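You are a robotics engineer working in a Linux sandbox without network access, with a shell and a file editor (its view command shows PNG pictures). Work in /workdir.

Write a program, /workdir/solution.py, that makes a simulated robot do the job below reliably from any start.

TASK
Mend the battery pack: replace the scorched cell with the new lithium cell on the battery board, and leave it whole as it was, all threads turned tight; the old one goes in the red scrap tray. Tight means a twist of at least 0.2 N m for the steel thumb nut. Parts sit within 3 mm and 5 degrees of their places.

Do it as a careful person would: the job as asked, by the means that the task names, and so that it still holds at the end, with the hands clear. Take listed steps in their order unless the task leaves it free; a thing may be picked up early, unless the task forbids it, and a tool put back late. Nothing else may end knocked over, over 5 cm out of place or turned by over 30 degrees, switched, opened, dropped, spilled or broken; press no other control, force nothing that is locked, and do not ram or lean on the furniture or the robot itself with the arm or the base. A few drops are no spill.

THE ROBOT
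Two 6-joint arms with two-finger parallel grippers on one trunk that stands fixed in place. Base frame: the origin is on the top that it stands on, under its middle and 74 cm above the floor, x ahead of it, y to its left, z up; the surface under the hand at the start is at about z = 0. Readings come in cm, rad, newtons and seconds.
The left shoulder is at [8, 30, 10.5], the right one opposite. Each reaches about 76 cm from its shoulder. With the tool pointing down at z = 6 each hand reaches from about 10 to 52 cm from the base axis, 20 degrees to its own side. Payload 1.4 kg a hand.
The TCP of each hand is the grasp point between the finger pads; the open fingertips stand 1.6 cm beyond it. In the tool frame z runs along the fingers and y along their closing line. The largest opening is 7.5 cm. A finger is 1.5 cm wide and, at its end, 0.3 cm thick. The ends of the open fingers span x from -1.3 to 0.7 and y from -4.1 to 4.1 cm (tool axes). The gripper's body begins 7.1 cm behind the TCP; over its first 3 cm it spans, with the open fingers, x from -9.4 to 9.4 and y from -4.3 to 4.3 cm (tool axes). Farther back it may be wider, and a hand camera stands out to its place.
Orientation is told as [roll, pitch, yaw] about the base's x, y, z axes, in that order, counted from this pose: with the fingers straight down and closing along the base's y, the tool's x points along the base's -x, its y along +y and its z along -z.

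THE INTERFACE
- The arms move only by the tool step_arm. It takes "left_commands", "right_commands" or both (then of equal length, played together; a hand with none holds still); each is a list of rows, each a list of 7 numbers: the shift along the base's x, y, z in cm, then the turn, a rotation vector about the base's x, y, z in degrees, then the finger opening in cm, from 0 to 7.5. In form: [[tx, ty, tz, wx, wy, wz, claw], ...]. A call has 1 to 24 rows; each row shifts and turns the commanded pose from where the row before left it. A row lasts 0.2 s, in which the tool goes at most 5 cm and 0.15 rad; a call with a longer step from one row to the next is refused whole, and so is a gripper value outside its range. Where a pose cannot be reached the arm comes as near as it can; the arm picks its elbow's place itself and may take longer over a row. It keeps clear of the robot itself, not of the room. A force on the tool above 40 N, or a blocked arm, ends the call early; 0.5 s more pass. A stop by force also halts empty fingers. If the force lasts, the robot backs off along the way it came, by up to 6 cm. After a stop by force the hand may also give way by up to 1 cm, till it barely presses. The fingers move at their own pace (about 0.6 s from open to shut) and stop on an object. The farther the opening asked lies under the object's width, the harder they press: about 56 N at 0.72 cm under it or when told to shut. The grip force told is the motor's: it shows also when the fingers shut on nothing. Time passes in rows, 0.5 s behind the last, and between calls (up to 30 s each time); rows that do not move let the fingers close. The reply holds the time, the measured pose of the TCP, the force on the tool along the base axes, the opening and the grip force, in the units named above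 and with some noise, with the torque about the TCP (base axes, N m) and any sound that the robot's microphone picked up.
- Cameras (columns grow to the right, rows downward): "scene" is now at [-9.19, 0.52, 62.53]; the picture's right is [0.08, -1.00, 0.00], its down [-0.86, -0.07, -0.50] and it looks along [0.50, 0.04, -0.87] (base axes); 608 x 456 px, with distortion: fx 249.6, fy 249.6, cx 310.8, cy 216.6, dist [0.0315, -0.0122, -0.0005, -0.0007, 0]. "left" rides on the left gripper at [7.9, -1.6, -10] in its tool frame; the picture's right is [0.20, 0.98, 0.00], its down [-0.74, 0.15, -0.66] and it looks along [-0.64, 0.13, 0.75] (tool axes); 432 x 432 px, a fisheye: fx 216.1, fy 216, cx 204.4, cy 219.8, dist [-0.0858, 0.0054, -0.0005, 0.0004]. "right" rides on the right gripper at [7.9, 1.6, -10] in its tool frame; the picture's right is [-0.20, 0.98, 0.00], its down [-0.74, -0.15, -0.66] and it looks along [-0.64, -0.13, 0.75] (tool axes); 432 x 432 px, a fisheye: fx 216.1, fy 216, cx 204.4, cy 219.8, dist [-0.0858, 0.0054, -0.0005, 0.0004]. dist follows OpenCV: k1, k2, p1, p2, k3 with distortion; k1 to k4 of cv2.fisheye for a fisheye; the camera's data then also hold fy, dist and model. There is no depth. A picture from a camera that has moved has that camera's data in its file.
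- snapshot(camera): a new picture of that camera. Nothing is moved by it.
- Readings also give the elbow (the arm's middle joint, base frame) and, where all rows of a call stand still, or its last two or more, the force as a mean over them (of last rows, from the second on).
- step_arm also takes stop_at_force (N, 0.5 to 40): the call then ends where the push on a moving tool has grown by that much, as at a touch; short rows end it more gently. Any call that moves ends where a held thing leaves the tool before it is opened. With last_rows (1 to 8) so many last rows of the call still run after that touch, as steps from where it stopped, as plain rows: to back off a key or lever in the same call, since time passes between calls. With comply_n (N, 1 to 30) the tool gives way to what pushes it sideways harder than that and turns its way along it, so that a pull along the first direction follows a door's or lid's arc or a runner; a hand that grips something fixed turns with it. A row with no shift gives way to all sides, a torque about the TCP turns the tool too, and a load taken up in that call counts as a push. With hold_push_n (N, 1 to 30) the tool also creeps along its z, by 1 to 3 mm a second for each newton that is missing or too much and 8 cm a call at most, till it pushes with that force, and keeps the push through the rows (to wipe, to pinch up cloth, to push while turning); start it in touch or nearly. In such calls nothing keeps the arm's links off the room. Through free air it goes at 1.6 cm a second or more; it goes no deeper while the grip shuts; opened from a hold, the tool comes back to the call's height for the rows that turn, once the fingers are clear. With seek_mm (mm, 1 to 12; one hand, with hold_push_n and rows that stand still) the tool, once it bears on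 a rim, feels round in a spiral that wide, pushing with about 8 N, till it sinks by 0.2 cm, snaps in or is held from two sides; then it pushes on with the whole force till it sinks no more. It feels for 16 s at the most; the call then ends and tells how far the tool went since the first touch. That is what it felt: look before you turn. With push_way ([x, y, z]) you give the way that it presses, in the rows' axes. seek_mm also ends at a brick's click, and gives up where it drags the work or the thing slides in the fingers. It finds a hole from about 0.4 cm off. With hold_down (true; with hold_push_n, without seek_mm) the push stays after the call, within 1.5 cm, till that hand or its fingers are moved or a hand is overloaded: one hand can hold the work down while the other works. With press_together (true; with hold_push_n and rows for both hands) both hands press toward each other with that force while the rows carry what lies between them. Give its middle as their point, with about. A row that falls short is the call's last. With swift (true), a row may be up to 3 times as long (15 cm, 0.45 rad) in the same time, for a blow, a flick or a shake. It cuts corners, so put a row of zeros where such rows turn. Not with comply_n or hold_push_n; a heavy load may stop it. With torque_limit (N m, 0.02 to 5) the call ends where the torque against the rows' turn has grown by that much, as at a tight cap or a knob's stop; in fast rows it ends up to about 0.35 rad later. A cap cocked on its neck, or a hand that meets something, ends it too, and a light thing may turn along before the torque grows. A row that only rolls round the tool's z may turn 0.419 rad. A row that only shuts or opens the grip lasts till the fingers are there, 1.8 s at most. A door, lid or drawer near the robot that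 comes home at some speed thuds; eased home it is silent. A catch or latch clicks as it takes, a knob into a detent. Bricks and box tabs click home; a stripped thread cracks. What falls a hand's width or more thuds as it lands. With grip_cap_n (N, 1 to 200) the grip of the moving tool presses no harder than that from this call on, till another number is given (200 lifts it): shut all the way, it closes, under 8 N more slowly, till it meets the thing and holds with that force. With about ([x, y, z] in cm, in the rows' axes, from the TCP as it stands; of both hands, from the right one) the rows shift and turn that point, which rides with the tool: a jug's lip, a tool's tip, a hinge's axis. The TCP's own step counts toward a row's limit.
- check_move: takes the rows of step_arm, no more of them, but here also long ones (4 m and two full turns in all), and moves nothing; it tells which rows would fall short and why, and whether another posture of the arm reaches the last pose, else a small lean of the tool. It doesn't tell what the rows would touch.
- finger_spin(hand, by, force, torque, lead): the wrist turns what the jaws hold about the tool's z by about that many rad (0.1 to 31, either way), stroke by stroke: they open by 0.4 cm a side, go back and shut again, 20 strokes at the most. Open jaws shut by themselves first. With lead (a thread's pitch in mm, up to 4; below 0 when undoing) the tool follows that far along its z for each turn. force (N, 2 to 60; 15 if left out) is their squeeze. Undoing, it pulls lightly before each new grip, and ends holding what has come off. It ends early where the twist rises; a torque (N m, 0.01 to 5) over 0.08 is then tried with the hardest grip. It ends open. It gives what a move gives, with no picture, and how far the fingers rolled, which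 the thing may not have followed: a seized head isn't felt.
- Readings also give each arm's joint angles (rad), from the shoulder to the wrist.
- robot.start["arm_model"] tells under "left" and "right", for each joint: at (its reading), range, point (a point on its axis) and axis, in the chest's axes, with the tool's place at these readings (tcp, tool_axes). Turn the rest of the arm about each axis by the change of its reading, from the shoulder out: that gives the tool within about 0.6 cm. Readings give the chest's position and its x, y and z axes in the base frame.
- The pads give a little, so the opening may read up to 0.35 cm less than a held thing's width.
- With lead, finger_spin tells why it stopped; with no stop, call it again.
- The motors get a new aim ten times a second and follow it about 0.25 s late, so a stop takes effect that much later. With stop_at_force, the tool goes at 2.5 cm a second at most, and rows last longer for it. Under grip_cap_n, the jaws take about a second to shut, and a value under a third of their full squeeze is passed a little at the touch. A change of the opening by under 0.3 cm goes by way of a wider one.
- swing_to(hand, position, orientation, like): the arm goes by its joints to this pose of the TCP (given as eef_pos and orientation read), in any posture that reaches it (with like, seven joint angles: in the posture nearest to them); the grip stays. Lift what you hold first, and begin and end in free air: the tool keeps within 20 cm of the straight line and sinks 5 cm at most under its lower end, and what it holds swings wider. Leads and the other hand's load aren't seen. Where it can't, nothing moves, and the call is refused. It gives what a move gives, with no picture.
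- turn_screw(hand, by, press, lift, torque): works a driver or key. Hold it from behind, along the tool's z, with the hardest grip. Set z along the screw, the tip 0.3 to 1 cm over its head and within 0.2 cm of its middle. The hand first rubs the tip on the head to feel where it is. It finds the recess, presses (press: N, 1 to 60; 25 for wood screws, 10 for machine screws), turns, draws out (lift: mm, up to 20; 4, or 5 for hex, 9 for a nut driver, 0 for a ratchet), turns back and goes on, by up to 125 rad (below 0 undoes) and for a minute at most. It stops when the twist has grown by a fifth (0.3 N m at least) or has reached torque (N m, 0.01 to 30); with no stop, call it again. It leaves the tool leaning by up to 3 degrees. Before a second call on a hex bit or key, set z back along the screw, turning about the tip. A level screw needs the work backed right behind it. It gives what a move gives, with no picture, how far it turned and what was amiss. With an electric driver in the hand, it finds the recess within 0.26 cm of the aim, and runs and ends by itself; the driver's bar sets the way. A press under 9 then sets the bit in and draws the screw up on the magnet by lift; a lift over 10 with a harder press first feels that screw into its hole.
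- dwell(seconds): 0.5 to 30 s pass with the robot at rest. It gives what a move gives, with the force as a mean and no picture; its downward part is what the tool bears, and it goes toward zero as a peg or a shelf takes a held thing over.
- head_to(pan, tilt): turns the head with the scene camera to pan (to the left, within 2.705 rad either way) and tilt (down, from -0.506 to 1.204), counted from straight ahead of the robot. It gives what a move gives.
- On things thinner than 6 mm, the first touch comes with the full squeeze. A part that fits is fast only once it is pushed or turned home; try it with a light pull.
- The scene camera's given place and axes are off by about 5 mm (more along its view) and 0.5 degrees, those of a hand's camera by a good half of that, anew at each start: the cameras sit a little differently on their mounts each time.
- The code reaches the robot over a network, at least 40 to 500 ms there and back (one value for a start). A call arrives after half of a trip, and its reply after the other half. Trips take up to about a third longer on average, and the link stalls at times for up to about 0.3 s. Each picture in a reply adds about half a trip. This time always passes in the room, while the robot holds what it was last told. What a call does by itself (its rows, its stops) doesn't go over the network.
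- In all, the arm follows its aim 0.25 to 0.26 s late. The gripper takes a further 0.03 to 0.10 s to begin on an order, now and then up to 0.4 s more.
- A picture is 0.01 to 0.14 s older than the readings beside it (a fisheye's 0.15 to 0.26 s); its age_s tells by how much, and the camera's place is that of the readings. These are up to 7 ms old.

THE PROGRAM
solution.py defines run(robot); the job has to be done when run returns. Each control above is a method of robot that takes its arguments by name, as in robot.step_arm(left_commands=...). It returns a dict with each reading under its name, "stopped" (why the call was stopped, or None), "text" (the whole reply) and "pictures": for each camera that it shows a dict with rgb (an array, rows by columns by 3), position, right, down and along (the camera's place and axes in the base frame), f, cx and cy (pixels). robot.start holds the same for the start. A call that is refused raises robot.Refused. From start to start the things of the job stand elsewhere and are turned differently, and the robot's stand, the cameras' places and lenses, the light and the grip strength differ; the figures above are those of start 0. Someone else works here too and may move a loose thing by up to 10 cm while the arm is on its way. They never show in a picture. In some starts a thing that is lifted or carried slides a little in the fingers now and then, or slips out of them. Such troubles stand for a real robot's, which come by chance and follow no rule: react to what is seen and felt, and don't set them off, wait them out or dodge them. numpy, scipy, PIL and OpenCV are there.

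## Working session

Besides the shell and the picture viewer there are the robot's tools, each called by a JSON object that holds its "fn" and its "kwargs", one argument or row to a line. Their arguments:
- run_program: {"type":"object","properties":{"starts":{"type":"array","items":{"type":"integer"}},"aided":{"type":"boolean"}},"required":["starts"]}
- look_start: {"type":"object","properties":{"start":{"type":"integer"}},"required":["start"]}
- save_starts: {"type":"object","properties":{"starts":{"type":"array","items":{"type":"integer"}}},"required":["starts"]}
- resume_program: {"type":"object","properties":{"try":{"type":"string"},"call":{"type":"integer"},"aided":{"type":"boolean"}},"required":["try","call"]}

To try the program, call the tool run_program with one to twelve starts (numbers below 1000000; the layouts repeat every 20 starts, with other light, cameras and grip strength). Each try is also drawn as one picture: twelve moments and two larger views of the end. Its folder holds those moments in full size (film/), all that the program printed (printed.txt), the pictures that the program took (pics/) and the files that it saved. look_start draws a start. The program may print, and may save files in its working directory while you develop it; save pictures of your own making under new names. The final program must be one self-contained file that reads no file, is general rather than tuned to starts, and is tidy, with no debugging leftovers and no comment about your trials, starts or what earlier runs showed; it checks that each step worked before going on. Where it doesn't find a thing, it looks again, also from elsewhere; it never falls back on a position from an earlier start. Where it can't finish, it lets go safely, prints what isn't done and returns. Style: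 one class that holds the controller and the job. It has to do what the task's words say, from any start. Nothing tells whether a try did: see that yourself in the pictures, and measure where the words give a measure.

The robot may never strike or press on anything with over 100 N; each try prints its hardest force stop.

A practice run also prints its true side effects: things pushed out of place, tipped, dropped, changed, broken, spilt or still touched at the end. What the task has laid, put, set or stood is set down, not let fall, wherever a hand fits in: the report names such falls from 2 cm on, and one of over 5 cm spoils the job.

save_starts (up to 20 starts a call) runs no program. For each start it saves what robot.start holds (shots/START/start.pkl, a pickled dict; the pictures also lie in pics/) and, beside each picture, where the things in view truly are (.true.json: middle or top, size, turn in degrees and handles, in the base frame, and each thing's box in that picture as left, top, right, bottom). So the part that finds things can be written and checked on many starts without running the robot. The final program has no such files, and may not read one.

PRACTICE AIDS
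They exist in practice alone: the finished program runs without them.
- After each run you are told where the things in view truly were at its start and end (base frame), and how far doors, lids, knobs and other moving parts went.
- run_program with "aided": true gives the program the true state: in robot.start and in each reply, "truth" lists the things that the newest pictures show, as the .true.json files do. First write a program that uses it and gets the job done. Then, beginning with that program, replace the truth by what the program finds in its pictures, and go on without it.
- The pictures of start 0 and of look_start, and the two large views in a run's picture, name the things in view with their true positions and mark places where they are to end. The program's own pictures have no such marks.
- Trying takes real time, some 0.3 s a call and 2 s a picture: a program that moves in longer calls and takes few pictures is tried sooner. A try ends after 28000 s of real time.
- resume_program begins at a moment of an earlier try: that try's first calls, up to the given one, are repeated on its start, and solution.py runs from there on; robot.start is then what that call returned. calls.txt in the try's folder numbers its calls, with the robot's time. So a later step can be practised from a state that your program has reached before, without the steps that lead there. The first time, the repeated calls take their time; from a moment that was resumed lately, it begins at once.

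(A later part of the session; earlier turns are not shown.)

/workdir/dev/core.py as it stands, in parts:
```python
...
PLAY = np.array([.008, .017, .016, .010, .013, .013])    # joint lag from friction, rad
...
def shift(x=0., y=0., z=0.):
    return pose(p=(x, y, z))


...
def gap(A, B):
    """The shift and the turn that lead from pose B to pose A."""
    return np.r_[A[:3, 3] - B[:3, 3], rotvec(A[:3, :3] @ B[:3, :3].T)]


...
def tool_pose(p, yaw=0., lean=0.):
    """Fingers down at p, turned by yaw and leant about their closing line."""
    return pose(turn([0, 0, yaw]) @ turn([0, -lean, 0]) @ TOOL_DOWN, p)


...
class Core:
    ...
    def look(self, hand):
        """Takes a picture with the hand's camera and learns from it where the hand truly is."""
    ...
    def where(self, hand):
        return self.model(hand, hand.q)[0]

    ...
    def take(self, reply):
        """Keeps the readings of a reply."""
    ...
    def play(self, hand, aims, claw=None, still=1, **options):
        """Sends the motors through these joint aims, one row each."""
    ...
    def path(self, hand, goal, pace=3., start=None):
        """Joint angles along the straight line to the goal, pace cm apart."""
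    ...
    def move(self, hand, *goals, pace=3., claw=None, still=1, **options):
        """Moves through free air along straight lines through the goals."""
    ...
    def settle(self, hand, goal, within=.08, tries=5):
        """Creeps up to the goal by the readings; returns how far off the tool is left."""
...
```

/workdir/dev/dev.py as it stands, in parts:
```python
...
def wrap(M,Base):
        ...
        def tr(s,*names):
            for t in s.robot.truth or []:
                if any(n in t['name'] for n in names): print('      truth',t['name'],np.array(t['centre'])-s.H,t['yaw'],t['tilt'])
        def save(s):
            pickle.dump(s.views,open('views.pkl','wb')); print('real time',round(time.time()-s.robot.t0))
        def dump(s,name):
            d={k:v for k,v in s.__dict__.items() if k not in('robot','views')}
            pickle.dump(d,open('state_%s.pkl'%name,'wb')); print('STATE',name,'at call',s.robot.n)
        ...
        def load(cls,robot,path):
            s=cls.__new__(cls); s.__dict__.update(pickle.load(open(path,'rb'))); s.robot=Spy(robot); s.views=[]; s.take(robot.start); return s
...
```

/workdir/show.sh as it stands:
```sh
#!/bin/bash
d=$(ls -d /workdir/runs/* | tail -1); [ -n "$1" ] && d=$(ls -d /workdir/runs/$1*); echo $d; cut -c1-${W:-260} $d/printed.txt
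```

```bash
cd /workdir; W=230 ./show.sh | grep -v '^left\|^chest\|^head'
```

```text
/workdir/runs/008_start0
start [  7.74 -31.39  12.5 ] tilt [ 0.68 -0.69] yaw -0.3 q [  10.  442. 1285. 1426. 1559.   15.] slack [0. 0. 0. 0. 0. 0.] F [-0.3 -0.1 -0.3]
there [  0.2  -16.09  13.89] tilt [ 0.74 -0.56] yaw -44.1 q [ 405.  193. 1561. 1396. 1557. 1174.] slack [ 12. -15.  11.  -4.  14.  28.] F [2.1 0.8 1.2]
fwd [  0.11 -16.17  13.83] tilt [1.03 0.2 ] yaw 123.3 q [  684.   148.  1612.  1397.  1562. -1468.] slack [ 12. -19.  16. -13.   9. -18.] F [1.6 3.1 1. ]
back [ -0.08 -15.79  13.9 ] tilt [0.97 0.03] yaw -43.4 q [ 422.  197. 1556. 1405. 1564. 1180.] slack [ -5. -19.  17. -13.   7.  22.] F [1.6 0.9 1.1]
fwd [ -0.   -16.12  13.8 ] tilt [1.08 0.23] yaw 123.2 q [  688.   147.  1615.  1397.  1562. -1462.] slack [  8. -18.  14. -13.   9. -23.] F [0.8 1.8 0.5]
back [ -0.11 -15.78  13.81] tilt [0.97 0.03] yaw -43.4 q [ 423.  196. 1560. 1401. 1564. 1180.] slack [ -6. -18.  12.  -9.   7.  23.] F [2.5 1.3 1.6]
fwd [  0.06 -16.11  13.84] tilt [1.03 0.2 ] yaw 123.1 q [  687.   149.  1612.  1398.  1562. -1462.] slack [  9. -19.  17. -14.   9. -23.] F [2.1 0.8 1.3]
back [ -0.05 -15.81  13.87] tilt [0.97 0.03] yaw -43.5 q [ 421.  197. 1556. 1404. 1564. 1180.] slack [ -4. -20.  16. -12.   7.  22.] F [2.  0.4 1. ]
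fwd [  0.02 -16.09  13.79] tilt [1.08 0.23] yaw 123.3 q [  688.   148.  1614.  1397.  1562. -1464.] slack [  8. -19.  14. -13.   9. -22.] F [2.  0.6 0.9]
back [ -0.16 -15.83  13.73] tilt [1.05 0.11] yaw -43.6 q [ 422.  194. 1565. 1400. 1565. 1183.] slack [ -5. -17.   7.  -8.   6.  19.] F [1.7 0.9 0.6]
with stills
fwd [ -0.   -16.13  13.81] tilt [1.03 0.2 ] yaw 123.5 q [  688.   145.  1617.  1396.  1562. -1469.] slack [  8. -16.  12. -12.   9. -17.] F [1.8 1.2 0.7]
  still [  0.02 -16.08  13.8 ] tilt [0.98 0.18] yaw 124.0 q [  689.   145.  1618.  1395.  1562. -1475.] slack [  7. -15.  11. -11.   8. -10.] F [1.7 1.6 1. ]
back [ -0.02 -15.76  13.9 ] tilt [1.05 0.11] yaw -43.4 q [ 422.  201. 1550. 1408. 1565. 1180.] slack [ -6. -24.  22. -16.   6.  22.] F [2.7 1.4 0.9]
  still [ -0.05 -15.74  13.84] tilt [1.01 0.14] yaw -44.2 q [ 423.  198. 1557. 1404. 1566. 1194.] slack [ -6. -20.  16. -13.   5.   8.] F [2.9 0.8 0.2]
fwd [  0.05 -16.15  13.84] tilt [0.99 0.17] yaw 123.2 q [  686.   146.  1614.  1396.  1562. -1464.] slack [ 10. -17.  14. -12.   9. -22.] F [1.6 0.1 0.7]
  still [  0.07 -16.09  13.85] tilt [0.92 0.27] yaw 123.9 q [  688.   146.  1614.  1397.  1564. -1475.] slack [  7. -17.  14. -13.   7. -11.] F [1.7 0.5 1. ]
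back [ -0.14 -15.87  13.75] tilt [1.13 0.19] yaw -43.4 q [ 421.  197. 1562. 1403. 1566. 1178.] slack [ -4. -19.  11. -11.   5.  24.] F [1.1 0.4 1.4]
  still [ -0.1  -15.82  13.76] tilt [1.05 0.26] yaw -44.3 q [ 422.  196. 1562. 1402. 1567. 1195.] slack [ -5. -18.  10. -11.   3.   7.] F [1.3 0.4 0.5]
lead
fwd [ -0.09 -15.99  13.85] tilt [0.02 0.37] yaw 124.9 q [  701.   131.  1633.  1382.  1575. -1479.] slack [  3. -19.  11.  -8.   8. -19.] F [0.9 2.  1.1]
back [  0.02 -16.08  13.87] tilt [ 0.49 -0.08] yaw -44.5 q [ 412.  185. 1570. 1394. 1566. 1188.] slack [ -4. -24.  18. -12.  -8.  27.] F [1.9 1.4 0.8]
fwd [ -0.01 -16.06  13.9 ] tilt [0.09 0.27] yaw 124.5 q [  696.   133.  1629.  1384.  1573. -1477.] slack [  8. -20.  15. -10.  10. -22.] F [1.1 1.8 1.4]
back [  0.   -15.93  13.8 ] tilt [ 0.16 -0.16] yaw -44.6 q [ 417.  181. 1577. 1385. 1567. 1195.] slack [ -8. -20.  11.  -3.  -9.  20.] F [2.3 1.6 1.4]
fwd [  0.03 -15.95  13.81] tilt [0.18 0.54] yaw 124.6 q [  699.   140.  1625.  1386.  1576. -1476.] slack [  5. -28.  20. -11.   8. -23.] F [1.3 1.4 1.2]
back [  0.08 -15.87  13.76] tilt [0.32 0.  ] yaw -44.5 q [ 419.  188. 1570. 1389. 1569. 1196.] slack [-10. -28.  18.  -7. -11.  19.] F [1.2 0.6 1.6]
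fwd [  0.1  -15.96  13.89] tilt [-0.16  0.03] yaw 124.5 q [  696.   133.  1629.  1378.  1573. -1477.] slack [  8. -20.  15.  -4.  11. -22.] F [1.3 0.6 0.4]
back [  0.12 -15.8   13.84] tilt [0.53 0.04] yaw -44.6 q [ 420.  194. 1560. 1396. 1568. 1199.] slack [-11. -33.  28. -14. -10.  17.] F [3.  0.9 1.4]
in parts
f -16 [ -0.05 -15.92  13.92] tilt [-0.22 -0.11] yaw -18.3 q [ 454.  240. 1499. 1398. 1571.  773.] slack [ -0.   8. -13.   9.   0. -28.] F [-2.  -1.  -2.4]
f  11 [  0.12 -15.85  14.01] tilt [-0.47 -0.31] yaw 10.0 q [ 507.  287. 1434. 1410. 1570.  333.] slack [  2.   4.  -3.   9.   1. -28.] F [-2. -1. -1.]
f  40 [ -0.06 -16.01  14.04] tilt [-0.24 -0.34] yaw 38.2 q [ 566.  291. 1429. 1415. 1568. -101.] slack [  5.   8.  -8.   6.   3. -27.] F [-2.4 -1.9 -1.2]
f  68 [  0.41 -15.77  13.93] tilt [-0.09 -0.21] yaw 66.8 q [ 623.  287. 1438. 1413. 1569. -543.] slack [  5. -18.  21.   0.   2. -21.] F [1.9 1.1 1.6]
f  96 [  0.26 -15.79  13.71] tilt [0.77 0.36] yaw 95.1 q [ 671.  239. 1510. 1407. 1567. -989.] slack [  4. -30.  24.  -9.   4. -23.] F [2.1 0.8 0.7]
f 125 [  0.24 -15.98  13.72] tilt [0.73 0.34] yaw 123.2 q [  689.   154.  1610.  1391.  1567. -1461.] slack [  7. -25.  18.  -7.   4. -25.] F [2.4 1.4 1.1]
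b  96 [ -0.14 -15.84  13.92] tilt [-0.19 -0.32] yaw 98.1 q [  681.   199.  1549.  1388.  1569. -1030.] slack [ -7.  10. -14.  10.   2.  18.] F [-2.3 -1.1 -1.4]
b  68 [ -0.02 -15.71  13.96] tilt [-0.25 -0.34] yaw 69.7 q [ 638.  267. 1463. 1405. 1569. -579.] slack [-9.  3. -4.  8.  2. 16.] F [-2.3 -1.6 -2.2]
b  40 [ -0.03 -15.78  13.98] tilt [-0.3  -0.27] yaw 41.5 q [ 579.  295. 1425. 1414. 1570. -146.] slack [-9.  4. -4.  8.  1. 18.] F [-2.4 -2.  -1.3]
b  11 [  0.1  -15.61  13.97] tilt [-0.34 -0.31] yaw 13.1 q [ 519.  296. 1425. 1413. 1569.  290.] slack [-11.  -5.   7.   6.   2.  15.] F [-1.5 -0.4 -0.4]
b -16 [  0.32 -15.59  13.71] tilt [0.57 0.14] yaw -15.0 q [ 462.  279. 1461. 1413. 1569.  724.] slack [ -8. -31.  26.  -5.   2.  21.] F [2.1 1.6 1.6]
b -45 [  0.21 -15.61  13.79] tilt [1.   0.47] yaw -43.6 q [ 427.  213. 1540. 1409. 1571. 1188.] slack [-10. -35.  33. -17.  -0.  15.] F [2.5 1.7 0.9]
swing
   #42 swing_to {'hand': 'right', 'position': [32.0, -14.0, 14.0], 'orientation': [0, 0, -0.7853981633974483]} | None |  | w 1.9 g 0.1 F [1.6, 1.2, 0.7] M [-0.01, -0.01, 0.01] t 139.5
clock: 139.5
right_eef_pos: [31.97, -13.73, 13.73]
right_orientation: [-0.017, 0.007, -0.771]
right_contact_force: [1.6, 1.2, 0.7]
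right_moment: [-0.01, -0.01, 0.01]
right_gripper_width: 1.9
right_grip_force: 0.1
right_joint angles: [0.426, 0.201, 0.0, 1.557, 1.403, 1.571, 1.197]
right_elbow: [12.36, -26.74, 36.21]
swung [ -0.03 -15.73  13.73] tilt [0.97 0.42] yaw -44.2 q [ 426.  200. 1558. 1402. 1570. 1197.] slack [ -9. -22.  14. -11.   0.   6.] F [1.6 1.2 0.7]
fwd [  0.1  -16.1   13.77] tilt [0.64 0.28] yaw 123.4 q [  689.   145.  1619.  1389.  1567. -1465.] slack [  7. -16.   9.  -5.   3. -21.] F [1.9 1.4 0.9]
back [ -0.04 -15.91  13.79] tilt [0.84 0.31] yaw -43.5 q [ 421.  196. 1560. 1401. 1570. 1180.] slack [ -4. -18.  12.  -9.   1.  23.] F [2.  1.1 0.6]
   #45 swing_to {'hand': 'right', 'position': [32.0, -14.0, 14.0], 'orientation': [0, 0, -0.7853981633974483]} | None |  | w 1.9 g 0.0 F [2.3, 0.6, 0.1] M [0.0, 0.02, 0.02] t 150.8
clock: 150.8
right_eef_pos: [32.02, -13.87, 13.76]
right_orientation: [-0.012, 0.007, -0.768]
right_contact_force: [2.3, 0.6, 0.1]
right_moment: [0.0, 0.02, 0.02]
right_gripper_width: 1.9
right_grip_force: 0.0
right_joint angles: [0.421, 0.195, 0.0, 1.56, 1.4, 1.569, 1.187]
right_elbow: [12.52, -27.05, 36.48]
swung [  0.02 -15.87  13.76] tilt [0.77 0.22] yaw -44.0 q [ 420.  195. 1562. 1398. 1569. 1188.] slack [ -3. -18.  10.  -6.   2.  14.] F [2.3 0.6 0.1]
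fwd [  0.09 -16.11  13.82] tilt [0.73 0.35] yaw 123.4 q [  689.   146.  1616.  1393.  1567. -1465.] slack [  7. -17.  13.  -9.   3. -21.] F [1.3 1.3 1.2]
back [ -0.01 -15.85  13.8 ] tilt [1.   0.31] yaw -43.3 q [ 422.  201. 1554. 1405. 1569. 1178.] slack [ -5. -23.  18. -13.   2.  25.] F [2.9 0.7 0.5]
real time 97
```

```bash
cd /workdir; cat > solution.py <<'EOF'
import sys; sys.path.insert(0,'/workdir/dev')
import core as M
from core import *
from dev import *
def run(robot):
    c=wrap(M,Core).load(robot,'/workdir/runs/006_start0/state_s12.pkl')
    try: go(c)
    finally: c.save()
def go(c):
    robot=c.robot; c.quiet=True
    h=c.hands[1]
    c.look(h); T0=c.where(h); base=inv(c.pack)@T0
    def P(tag): print(tag,gap(c.where(h),c.pack@base)[:3],'w',h.width,h.squeeze,'F',h.force,'M',h.moment)
    def rows(tag,rs,**k):
        r=c.take(robot.step_arm(right_commands=rs,**k)); P(tag); return r
    for dx,dy in((.15,0),(0,.25),(-.35,0),(0,-.5)):
        print('OFFSET',dx,dy)
        c.move(h,shift(0,0,1.6)@c.where(h),pace=.5)
        c.move(h,shift(dx,dy,.6)@c.pack@base,pace=.5); c.settle(h,shift(dx,dy,.5)@c.pack@base,.08,3); P('over')
        c.look(h); c.tr('nut')
        for i in range(5):
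            rows('  down',[[0,0,-.25,0,0,0,1.9],[0]*6+[1.9]])
        c.look(h); c.tr('nut'); P('pressed')
        if gap(c.where(h),c.pack@base)[2]>.08:
            r=rows('  seek',[[0]*6+[1.9]]*3,hold_push_n=6,seek_mm=5)
            c.look(h); c.tr('nut'); P('sought')
        h.slack=PLAY*[0,1,1,-1,0,0]
EOF
```

```text
(no output)
```

{"fn": "resume_program", "kwargs": {
  "try": "006_start0",
  "call": 88,
  "aided": true
}}

```text
start 0: the program ran to its end; ended at 316 s after 57 calls; force stops 0; side effects: pk nut1 is still touched; picture: runs/009_start0/film.png
truly, at the start (base frame, cm): lithium cell middle [32.0, 5.6, 5.5], turned -90.0 degrees; lithium cell middle [32.0, 3.2, 5.5], turned -90.0 degrees; lithium cell middle [36.6, -10.3, 4.3], turned -96.0 degrees; lithium cell middle [32.0, -1.6, 5.5], turned -90.0 degrees; contact bar middle [32.0, 2.0, 9.2], turned -90.0 degrees; steel thumb nut middle [32.0, 8.8, 10.4], turned -90.0 degrees; steel thumb nut middle [32.0, -4.8, 10.4], turned -90.0 degrees; scorched cell middle [32.0, 0.8, 5.5], turned -90.0 degrees; scrap top [33.0, 26.0, 1.4], turned -90.0 degrees; red scrap tray middle [33.0, 26.0, 2.4], turned -90.0 degrees; cell holder middle [32.0, 2.0, 5.8], turned -90.0 degrees; battery board middle [35.0, 2.0, 1.3], turned -90.0 degrees; battery leaflet middle [65.9, -2.0, 13.3], turned -92.0 degrees
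truly, at the end (base frame, cm): lithium cell middle [33.5, 4.8, 5.6], turned -92.0 degrees; lithium cell middle [33.4, 2.4, 5.5], turned -92.0 degrees; lithium cell middle [36.6, -10.3, 4.3], turned -96.0 degrees; lithium cell middle [33.1, -2.4, 5.5], turned -94.0 degrees; contact bar middle [33.4, 1.2, 9.3], turned -93.0 degrees; steel thumb nut middle [33.8, 7.9, 10.6], turned -93.0 degrees; steel thumb nut middle [32.9, -5.6, 11.1], turned -31.0 degrees; scorched cell middle [33.3, 0.0, 5.5], turned -93.0 degrees; scrap top [33.0, 26.0, 1.4], turned -90.0 degrees; cell holder middle [33.3, 1.2, 5.8], turned -94.0 degrees; red scrap tray middle [33.0, 26.0, 2.4], turned -90.0 degrees; battery board middle [35.0, 2.0, 1.3], turned -90.0 degrees; battery leaflet middle [65.9, -2.0, 13.3], turned -92.0 degrees
6
      truth steel thumb nut [ 0.4  6.2 10.4] -88.0 0
      truth steel thumb nut [ 0.4 -7.7 11.2] -26.0 0
pressed [-0.39 -0.35  0.21] w 2.6 55.7 F [2.2 1.2 3.7] M [-0.02  0.05 -0.01]
   #42 step_arm {'hold_push_n': 6, 'seek_mm': 5} | None | the right tool went since the first touch: [-0.25, 0.1, -0.03] | w 2.6 g 55.3 F [1.3, -1.2, 2.9] M [0.06, 0.0, 0.02] t 286.4
  seek [-0.75 -0.22  0.1 ] w 2.6 55.3 F [ 1.3 -1.2  2.9] M [0.06 0.   0.02]
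 look 32 right 247 0.94 doubt 0.038 off [-0.13  0.05 -0.07] [-0.16  0.25 -0.23] pack [ 0.55 -0.53] 1.5 TCP [ 0.12 -7.51 12.05] tilt [-2.76 -2.35] yaw 129.4 w 2.6
      truth steel thumb nut [ 0.4  6.2 10.4] -88.0 0
      truth steel thumb nut [ 0.2 -7.6 11.2] -25.0 4
sought [-0.63 -0.27  0.17] w 2.6 55.3 F [ 1.3 -1.2  2.9] M [0.06 0.   0.02]
OFFSET 0 -0.5
over [-0.04 -0.54  0.41] w 2.6 55.8 F [-0.7  2.3 -1.7] M [-0.01 -0.02  0.03]
 look 33 right 240 0.93 doubt 0.039 off [ 0.08 -0.17  0.08] [-0.01  0.06 -0.78] pack [ 0.55 -0.52] 1.5 TCP [ 0.62 -7.61 12.2 ] tilt [ 0.34 -0.34] yaw 126.7 w 2.6
      truth steel thumb nut [ 0.4  6.2 10.4] -88.0 0
      truth steel thumb nut [ 0.6 -7.7 11.4] -28.0 0
  down [-0.08 -0.43  0.38] w 2.6 55.7 F [ 1.3  1.  -0.7] M [-0.03 -0.02  0.01]
  down [-0.04 -0.38  0.35] w 2.6 55.4 F [0.6 1.5 0.1] M [-0.04  0.    0.05]
  down [ 0.1  -0.24  0.36] w 2.6 54.9 F [1.1 3.2 0.6] M [-0.02  0.02  0.  ]
  down [ 0.08 -0.29  0.18] w 2.6 55.1 F [1.6 2.1 0.7] M [-0.04  0.01  0.  ]
  down [ 0.08 -0.3   0.17] w 2.6 55.6 F [1.4 2.8 1.4] M [-0.01 -0.02  0.04]
 look 34 right 234 0.91 doubt 0.039 off [ 0.05 -0.04 -0.02] [-0.03 -0.03 -0.07] pack [ 0.56 -0.52] 1.5 TCP [ 0.77 -7.48 12.07] tilt [-0.27 -1.07] yaw 126.2 w 2.6
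      truth steel thumb nut [ 0.4  6.2 10.4] -88.0 0
      truth steel thumb nut [ 0.8 -7.6 11.2] -28.0 1
pressed [ 0.04 -0.28  0.19] w 2.6 55.6 F [1.4 2.8 1.4] M [-0.01 -0.02  0.04]
   #56 step_arm {'hold_push_n': 6, 'seek_mm': 5} | None | the right tool went since the first touch: [0.13, -0.12, -0.18] | w 2.61 g 55.5 F [1.0, 6.2, 8.9] M [-0.39, 0.69, -0.14] t 315.6
  seek [ 0.35 -0.57 -0.07] w 2.61 55.5 F [1.  6.2 8.9] M [-0.39  0.69 -0.14]
 look 35 right 190 0.72 doubt 0.039 off [ 0.23 -0.18 -0.07] [-0.31 -0.16 -0.47] pack [ 1.08 -0.66] -1.3 TCP [ 0.86 -7.62 11.89] tilt [-0.17 -6.59] yaw 126.5 w 2.61
      truth steel thumb nut [ 1.8  5.9 10.6] -93.0 1
      truth steel thumb nut [ 0.9 -7.6 11.1] -31.0 1
sought [-0.06 -0.27 -0.  ] w 2.61 55.5 F [1.  6.2 8.9] M [-0.39  0.69 -0.14]
real time 183
```

```bash
cd /workdir; W=330 ./show.sh | grep -v '6.4 10.4'
```

```text
/workdir/runs/009_start0
 look 23 right 238 0.93 doubt 0.039 off [-0.    0.01  0.02] [ 0.02  0.01 -0.38] pack [ 0.66 -0.34] 3.7 TCP [ 1.11 -7.04 11.87] tilt [ 0.31 -0.42] yaw 128.1 w 2.6
OFFSET 0.15 0
over [0.34 0.3  0.51] w 2.6 55.6 F [ 2.   2.1 -0.2] M [-0.05  0.05 -0.08]
 look 24 right 235 0.94 doubt 0.041 off [-0.04 -0.05 -0.15] [-0.02  0.14 -0.26] pack [ 0.77 -0.38] 3.0 TCP [ 1.49 -6.68 12.54] tilt [ 0.01 -0.84] yaw 128.7 w 2.6
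      truth steel thumb nut [ 1.5 -6.8 11.5] -25.0 1
  down [0.36 0.38 0.34] w 2.6 55.8 F [1.5 2.5 0.9] M [-0.02  0.03 -0.03]
  down [0.36 0.36 0.31] w 2.6 55.6 F [2.7 1.7 2.6] M [ 0.    0.02 -0.01]
  down [0.35 0.35 0.28] w 2.6 54.9 F [1.5 1.4 4.1] M [-0.03  0.04  0.  ]
  down [0.34 0.35 0.27] w 2.6 55.5 F [1.2 2.  3.6] M [-0.04  0.04 -0.02]
  down [0.34 0.35 0.25] w 2.6 55.7 F [1.  1.7 4.6] M [-0.04  0.05  0.  ]
 look 25 right 230 0.91 doubt 0.041 off [ 0.02 -0.02  0.04] [ 0.04 -0.05 -0.25] pack [ 0.77 -0.38] 3.0 TCP [ 1.45 -6.71 12.09] tilt [-0.69 -1.65] yaw 128.8 w 2.6
      truth steel thumb nut [ 1.5 -6.8 11.3] -25.0 2
pressed [0.32 0.36 0.22] w 2.6 55.7 F [1.  1.7 4.6] M [-0.04  0.05  0.  ]
   #14 step_arm {'hold_push_n': 6, 'seek_mm': 5} | None | the right tool went since the first touch: [0.91, -0.45, -0.4] | w 2.6 g 54.6 F [-0.2, 1.3, 6.2] M [0.0, 0.1, -0.02] t 229.2
  seek [ 1.36 -0.18 -0.24] w 2.6 54.6 F [-0.2  1.3  6.2] M [ 0.    0.1  -0.02]
 look 26 right 245 0.93 doubt 0.038 off [ 0.14 -0.07 -0.04] [-0.2  -0.12 -0.4 ] pack [ 0.77 -0.41] 3.1 TCP [ 2.36 -7.2  11.68] tilt [-0.32 -3.13] yaw 129.5 w 2.6
      truth steel thumb nut [ 2.4 -7.3 10.9] -25.0 3
sought [ 1.25 -0.1  -0.21] w 2.6 54.6 F [-0.2  1.3  6.2] M [ 0.    0.1  -0.02]
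OFFSET 0 0.25
over [0.15 0.18 0.35] w 2.6 55.2 F [ 0.1  0.  -1.1] M [ 0.    0.03 -0.04]
 look 27 right 233 0.91 doubt 0.041 off [ 0.17 -0.14  0.11] [ 0.01 -0.13 -0.43] pack [ 0.76 -0.37] 3.1 TCP [ 1.13 -6.8  12.13] tilt [ 0.49 -0.36] yaw 127.5 w 2.6
      truth steel thumb nut [ 1.2 -6.9 11.3] -27.0 0
  down [0.15 0.36 0.28] w 2.6 55.4 F [ 0.9  1.3 -1.1] M [ 0.    0.06 -0.01]
  down [0.32 0.52 0.27] w 2.6 55.8 F [ 0.9  1.5 -1. ] M [-0.04  0.01 -0.03]
  down [0.4  0.65 0.22] w 2.6 55.4 F [2.1 1.8 1. ] M [ 0.02  0.04 -0.03]
  down [0.4  0.65 0.21] w 2.6 56.0 F [2.6 2.4 2.1] M [-0.01  0.04 -0.01]
  down [0.4  0.65 0.21] w 2.6 55.5 F [1.8 2.4 2.8] M [-0.01  0.06 -0.01]
 look 28 right 228 0.92 doubt 0.041 off [ 0.03 -0.02 -0.  ] [ 0.01 -0.07 -0.17] pack [ 0.77 -0.37] 3.0 TCP [ 1.51 -6.4  12.09] tilt [-0.75 -1.64] yaw 127.6 w 2.6
      truth steel thumb nut [ 1.6 -6.5 11.3] -27.0 2
pressed [0.39 0.66 0.22] w 2.6 55.5 F [1.8 2.4 2.8] M [-0.01  0.06 -0.01]
   #28 step_arm {'hold_push_n': 6, 'seek_mm': 5} | None | the right tool went since the first touch: [0.4, -0.13, -0.39] | w 2.6 g 55.3 F [-1.0, 2.2, 7.7] M [-0.06, 0.09, -0.07] t 257.9
  seek [ 0.89  0.46 -0.24] w 2.6 55.3 F [-1.   2.2  7.7] M [-0.06  0.09 -0.07]
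 look 29 right 234 0.94 doubt 0.039 off [ 0.11 -0.06 -0.06] [-0.14 -0.   -0.23] pack [ 0.78 -0.38] 3.1 TCP [ 1.91 -6.55 11.7 ] tilt [-0.82 -2.15] yaw 127.9 w 2.6
      truth steel thumb nut [ 2.  -6.6 10.9] -26.0 2
sought [ 0.8   0.51 -0.2 ] w 2.6 55.3 F [-1.   2.2  7.7] M [-0.06  0.09 -0.07]
OFFSET -0.35 0
over [-0.95 -0.7   0.77] w 2.6 56.0 F [2.4 2.1 0. ] M [-0.04  0.05 -0.05]
 look 30 right 260 0.96 doubt 0.039 off [-0.01  0.32 -0.14] [ 0.5  -0.28  0.71] pack [ 0.56 -0.52] 1.5 TCP [ 0.21 -8.1  12.79] tilt [1.71 1.96] yaw 127.0 w 2.6
      truth steel thumb nut [ 0.4  6.2 10.4] -88.0 0
      truth steel thumb nut [ 0.4 -7.8 11.8] -26.0 2
  down [-0.44 -0.44  0.5 ] w 2.6 54.9 F [ 2.2  2.3 -0.5] M [ 0.01  0.02 -0.05]
  down [-0.44 -0.42  0.31] w 2.6 56.0 F [1.5 2.1 0.9] M [-0.05 -0.03 -0.02]
  down [-0.42 -0.42  0.27] w 2.6 55.1 F [1.6 0.9 3.1] M [-0.03 -0.02 -0.04]
  down [-0.42 -0.39  0.26] w 2.6 55.4 F [1.9 2.2 3.3] M [ 0.   -0.01  0.01]
  down [-0.46 -0.35  0.22] w 2.6 55.7 F [2.2 1.2 3.7] M [-0.02  0.05 -0.01]
 look 31 right 251 0.94 doubt 0.038 off [-0.08  0.02  0.02] [ 0.03  0.15 -0.11] pack [ 0.55 -0.52] 1.5 TCP [ 0.37 -7.6  12.08] tilt [0.31 0.05] yaw 128.6 w 2.6
      truth steel thumb nut [ 0.4  6.2 10.4] -88.0 0
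      truth steel thumb nut [ 0.4 -7.7 11.2] -26.0 0
pressed [-0.39 -0.35  0.21] w 2.6 55.7 F [2.2 1.2 3.7] M [-0.02  0.05 -0.01]
   #42 step_arm {'hold_push_n': 6, 'seek_mm': 5} | None | the right tool went since the first touch: [-0.25, 0.1, -0.03] | w 2.6 g 55.3 F [1.3, -1.2, 2.9] M [0.06, 0.0, 0.02] t 286.4
  seek [-0.75 -0.22  0.1 ] w 2.6 55.3 F [ 1.3 -1.2  2.9] M [0.06 0.   0.02]
 look 32 right 247 0.94 doubt 0.038 off [-0.13  0.05 -0.07] [-0.16  0.25 -0.23] pack [ 0.55 -0.53] 1.5 TCP [ 0.12 -7.51 12.05] tilt [-2.76 -2.35] yaw 129.4 w 2.6
      truth steel thumb nut [ 0.4  6.2 10.4] -88.0 0
      truth steel thumb nut [ 0.2 -7.6 11.2] -25.0 4
sought [-0.63 -0.27  0.17] w 2.6 55.3 F [ 1.3 -1.2  2.9] M [0.06 0.   0.02]
OFFSET 0 -0.5
over [-0.04 -0.54  0.41] w 2.6 55.8 F [-0.7  2.3 -1.7] M [-0.01 -0.02  0.03]
 look 33 right 240 0.93 doubt 0.039 off [ 0.08 -0.17  0.08] [-0.01  0.06 -0.78] pack [ 0.55 -0.52] 1.5 TCP [ 0.62 -7.61 12.2 ] tilt [ 0.34 -0.34] yaw 126.7 w 2.6
      truth steel thumb nut [ 0.4  6.2 10.4] -88.0 0
      truth steel thumb nut [ 0.6 -7.7 11.4] -28.0 0
  down [-0.08 -0.43  0.38] w 2.6 55.7 F [ 1.3  1.  -0.7] M [-0.03 -0.02  0.01]
  down [-0.04 -0.38  0.35] w 2.6 55.4 F [0.6 1.5 0.1] M [-0.04  0.    0.05]
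  down [ 0.1  -0.24  0.36] w 2.6 54.9 F [1.1 3.2 0.6] M [-0.02  0.02  0.  ]
  down [ 0.08 -0.29  0.18] w 2.6 55.1 F [1.6 2.1 0.7] M [-0.04  0.01  0.  ]
  down [ 0.08 -0.3   0.17] w 2.6 55.6 F [1.4 2.8 1.4] M [-0.01 -0.02  0.04]
 look 34 right 234 0.91 doubt 0.039 off [ 0.05 -0.04 -0.02] [-0.03 -0.03 -0.07] pack [ 0.56 -0.52] 1.5 TCP [ 0.77 -7.48 12.07] tilt [-0.27 -1.07] yaw 126.2 w 2.6
      truth steel thumb nut [ 0.4  6.2 10.4] -88.0 0
      truth steel thumb nut [ 0.8 -7.6 11.2] -28.0 1
pressed [ 0.04 -0.28  0.19] w 2.6 55.6 F [1.4 2.8 1.4] M [-0.01 -0.02  0.04]
   #56 step_arm {'hold_push_n': 6, 'seek_mm': 5} | None | the right tool went since the first touch: [0.13, -0.12, -0.18] | w 2.61 g 55.5 F [1.0, 6.2, 8.9] M [-0.39, 0.69, -0.14] t 315.6
  seek [ 0.35 -0.57 -0.07] w 2.61 55.5 F [1.  6.2 8.9] M [-0.39  0.69 -0.14]
 look 35 right 190 0.72 doubt 0.039 off [ 0.23 -0.18 -0.07] [-0.31 -0.16 -0.47] pack [ 1.08 -0.66] -1.3 TCP [ 0.86 -7.62 11.89] tilt [-0.17 -6.59] yaw 126.5 w 2.61
      truth steel thumb nut [ 1.8  5.9 10.6] -93.0 1
      truth steel thumb nut [ 0.9 -7.6 11.1] -31.0 1
sought [-0.06 -0.27 -0.  ] w 2.61 55.5 F [1.  6.2 8.9] M [-0.39  0.69 -0.14]
real time 183
```

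```bash
cd /workdir; cat > solution.py <<'EOF'
import sys; sys.path.insert(0,'/workdir/dev')
import core as M
from core import *
from dev import *
def run(robot):
    c=wrap(M,Core)(robot)
    c.log=[]
    try: go(c)
    finally: c.save(); pickle.dump(c.log,open('log.pkl','wb'))
def go(c):
    robot=c.robot; c.quiet=True
    c.board=shift(32,2,0)
    h=c.hands[1]
    def at(yaw,z): return shift(0,-14,z)@tool_pose((0,0,0),np.radians(yaw))
    c.play(h,c.path(h,at(100,13)),still=3)
    q0=h.q+h.slack
    s=np.array([1,1,-1,1,1,1.])
    def L(tag): c.log.append((tag,h.q+h.slack-q0,h.q-q0,h.force.copy(),h.moment.copy(),robot.last['clock']))
    L('start')
    for a in list(range(2,41,2))+list(range(38,-41,-2))+list(range(-38,21,2)):
        c.play(h,[q0+s*a/1000],still=0); L('ramp')
    # rest
    for i in range(4): c.play(h,[],still=3); L('rest')
    # dithers about several centres
    for per in (1,2):
      for ctr in (0,3,6,-3,10,0):
        amps=[2.4,2.0,1.7,1.45,1.25,1.1,.95,.8,.65,.5,.3] if per==2 else np.linspace(3.6,.4,22)
        aims=[q0+s*ctr/1000+s*PLAY*a*(-1)**i for i,a in enumerate(amps) for _ in range(per)]+[q0+s*ctr/1000]
        c.play(h,aims,still=1); L('dither%d'%per)
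    # pulses
    for amp in (1.0,1.4,1.8,2.2,-1.0,-1.4,-1.8,-2.2):
      for i in range(4):
        q=h.q.copy(); mid=q+np.array([0,-8,6,0,0,0])/1000
        c.play(h,[mid+s*PLAY*amp,mid],still=0); L('pulse%.1f'%amp)
EOF
cat > dev/plog.py <<'EOF'
import pickle,sys,glob,numpy as np
np.set_printoptions(suppress=True,linewidth=220,precision=1,formatter={'float':lambda x:'%6.1f'%x})
d=sorted(glob.glob('/workdir/runs/*'))[-1]
for t,c,q,F,M,clk in pickle.load(open(d+'/log.pkl','rb')): print('%-9s'%t,1000*c,1000*q,clk)
EOF
```

```text
(no output)
```

{"fn": "run_program", "kwargs": {
  "starts": [0]
}}

```text
start 0: the program ran to its end; ended at 181 s after 139 calls; force stops 0; side effects: none; picture: runs/010_start0/film.png
truly, at the start (base frame, cm): lithium cell middle [32.0, 5.6, 5.5], turned -90.0 degrees; lithium cell middle [32.0, 3.2, 5.5], turned -90.0 degrees; lithium cell middle [36.6, -10.3, 4.3], turned -96.0 degrees; lithium cell middle [32.0, -1.6, 5.5], turned -90.0 degrees; contact bar middle [32.0, 2.0, 9.2], turned -90.0 degrees; steel thumb nut middle [32.0, 8.8, 10.4], turned -90.0 degrees; steel thumb nut middle [32.0, -4.8, 10.4], turned -90.0 degrees; scorched cell middle [32.0, 0.8, 5.5], turned -90.0 degrees; scrap top [33.0, 26.0, 1.4], turned -90.0 degrees; red scrap tray middle [33.0, 26.0, 2.4], turned -90.0 degrees; cell holder middle [32.0, 2.0, 5.8], turned -90.0 degrees; battery board middle [35.0, 2.0, 1.3], turned -90.0 degrees; battery leaflet middle [65.9, -2.0, 13.3], turned -92.0 degrees
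truly, at the end (base frame, cm): lithium cell middle [32.0, 5.6, 5.5], turned -90.0 degrees; lithium cell middle [32.0, 3.2, 5.5], turned -90.0 degrees; lithium cell middle [36.6, -10.3, 4.3], turned -96.0 degrees; lithium cell middle [32.0, -1.6, 5.5], turned -90.0 degrees; contact bar middle [32.0, 2.0, 9.2], turned -90.0 degrees; steel thumb nut middle [32.0, 8.8, 10.4], turned -90.0 degrees; steel thumb nut middle [32.0, -4.8, 10.4], turned -90.0 degrees; scorched cell middle [32.0, 0.8, 5.5], turned -90.0 degrees; scrap top [33.0, 26.0, 1.4], turned -90.0 degrees; red scrap tray middle [33.0, 26.0, 2.4], turned -90.0 degrees; cell holder middle [32.0, 2.0, 5.8], turned -90.0 degrees; battery board middle [35.0, 2.0, 1.3], turned -90.0 degrees; battery leaflet middle [65.9, -2.0, 13.3], turned -92.0 degrees
real time 157
```

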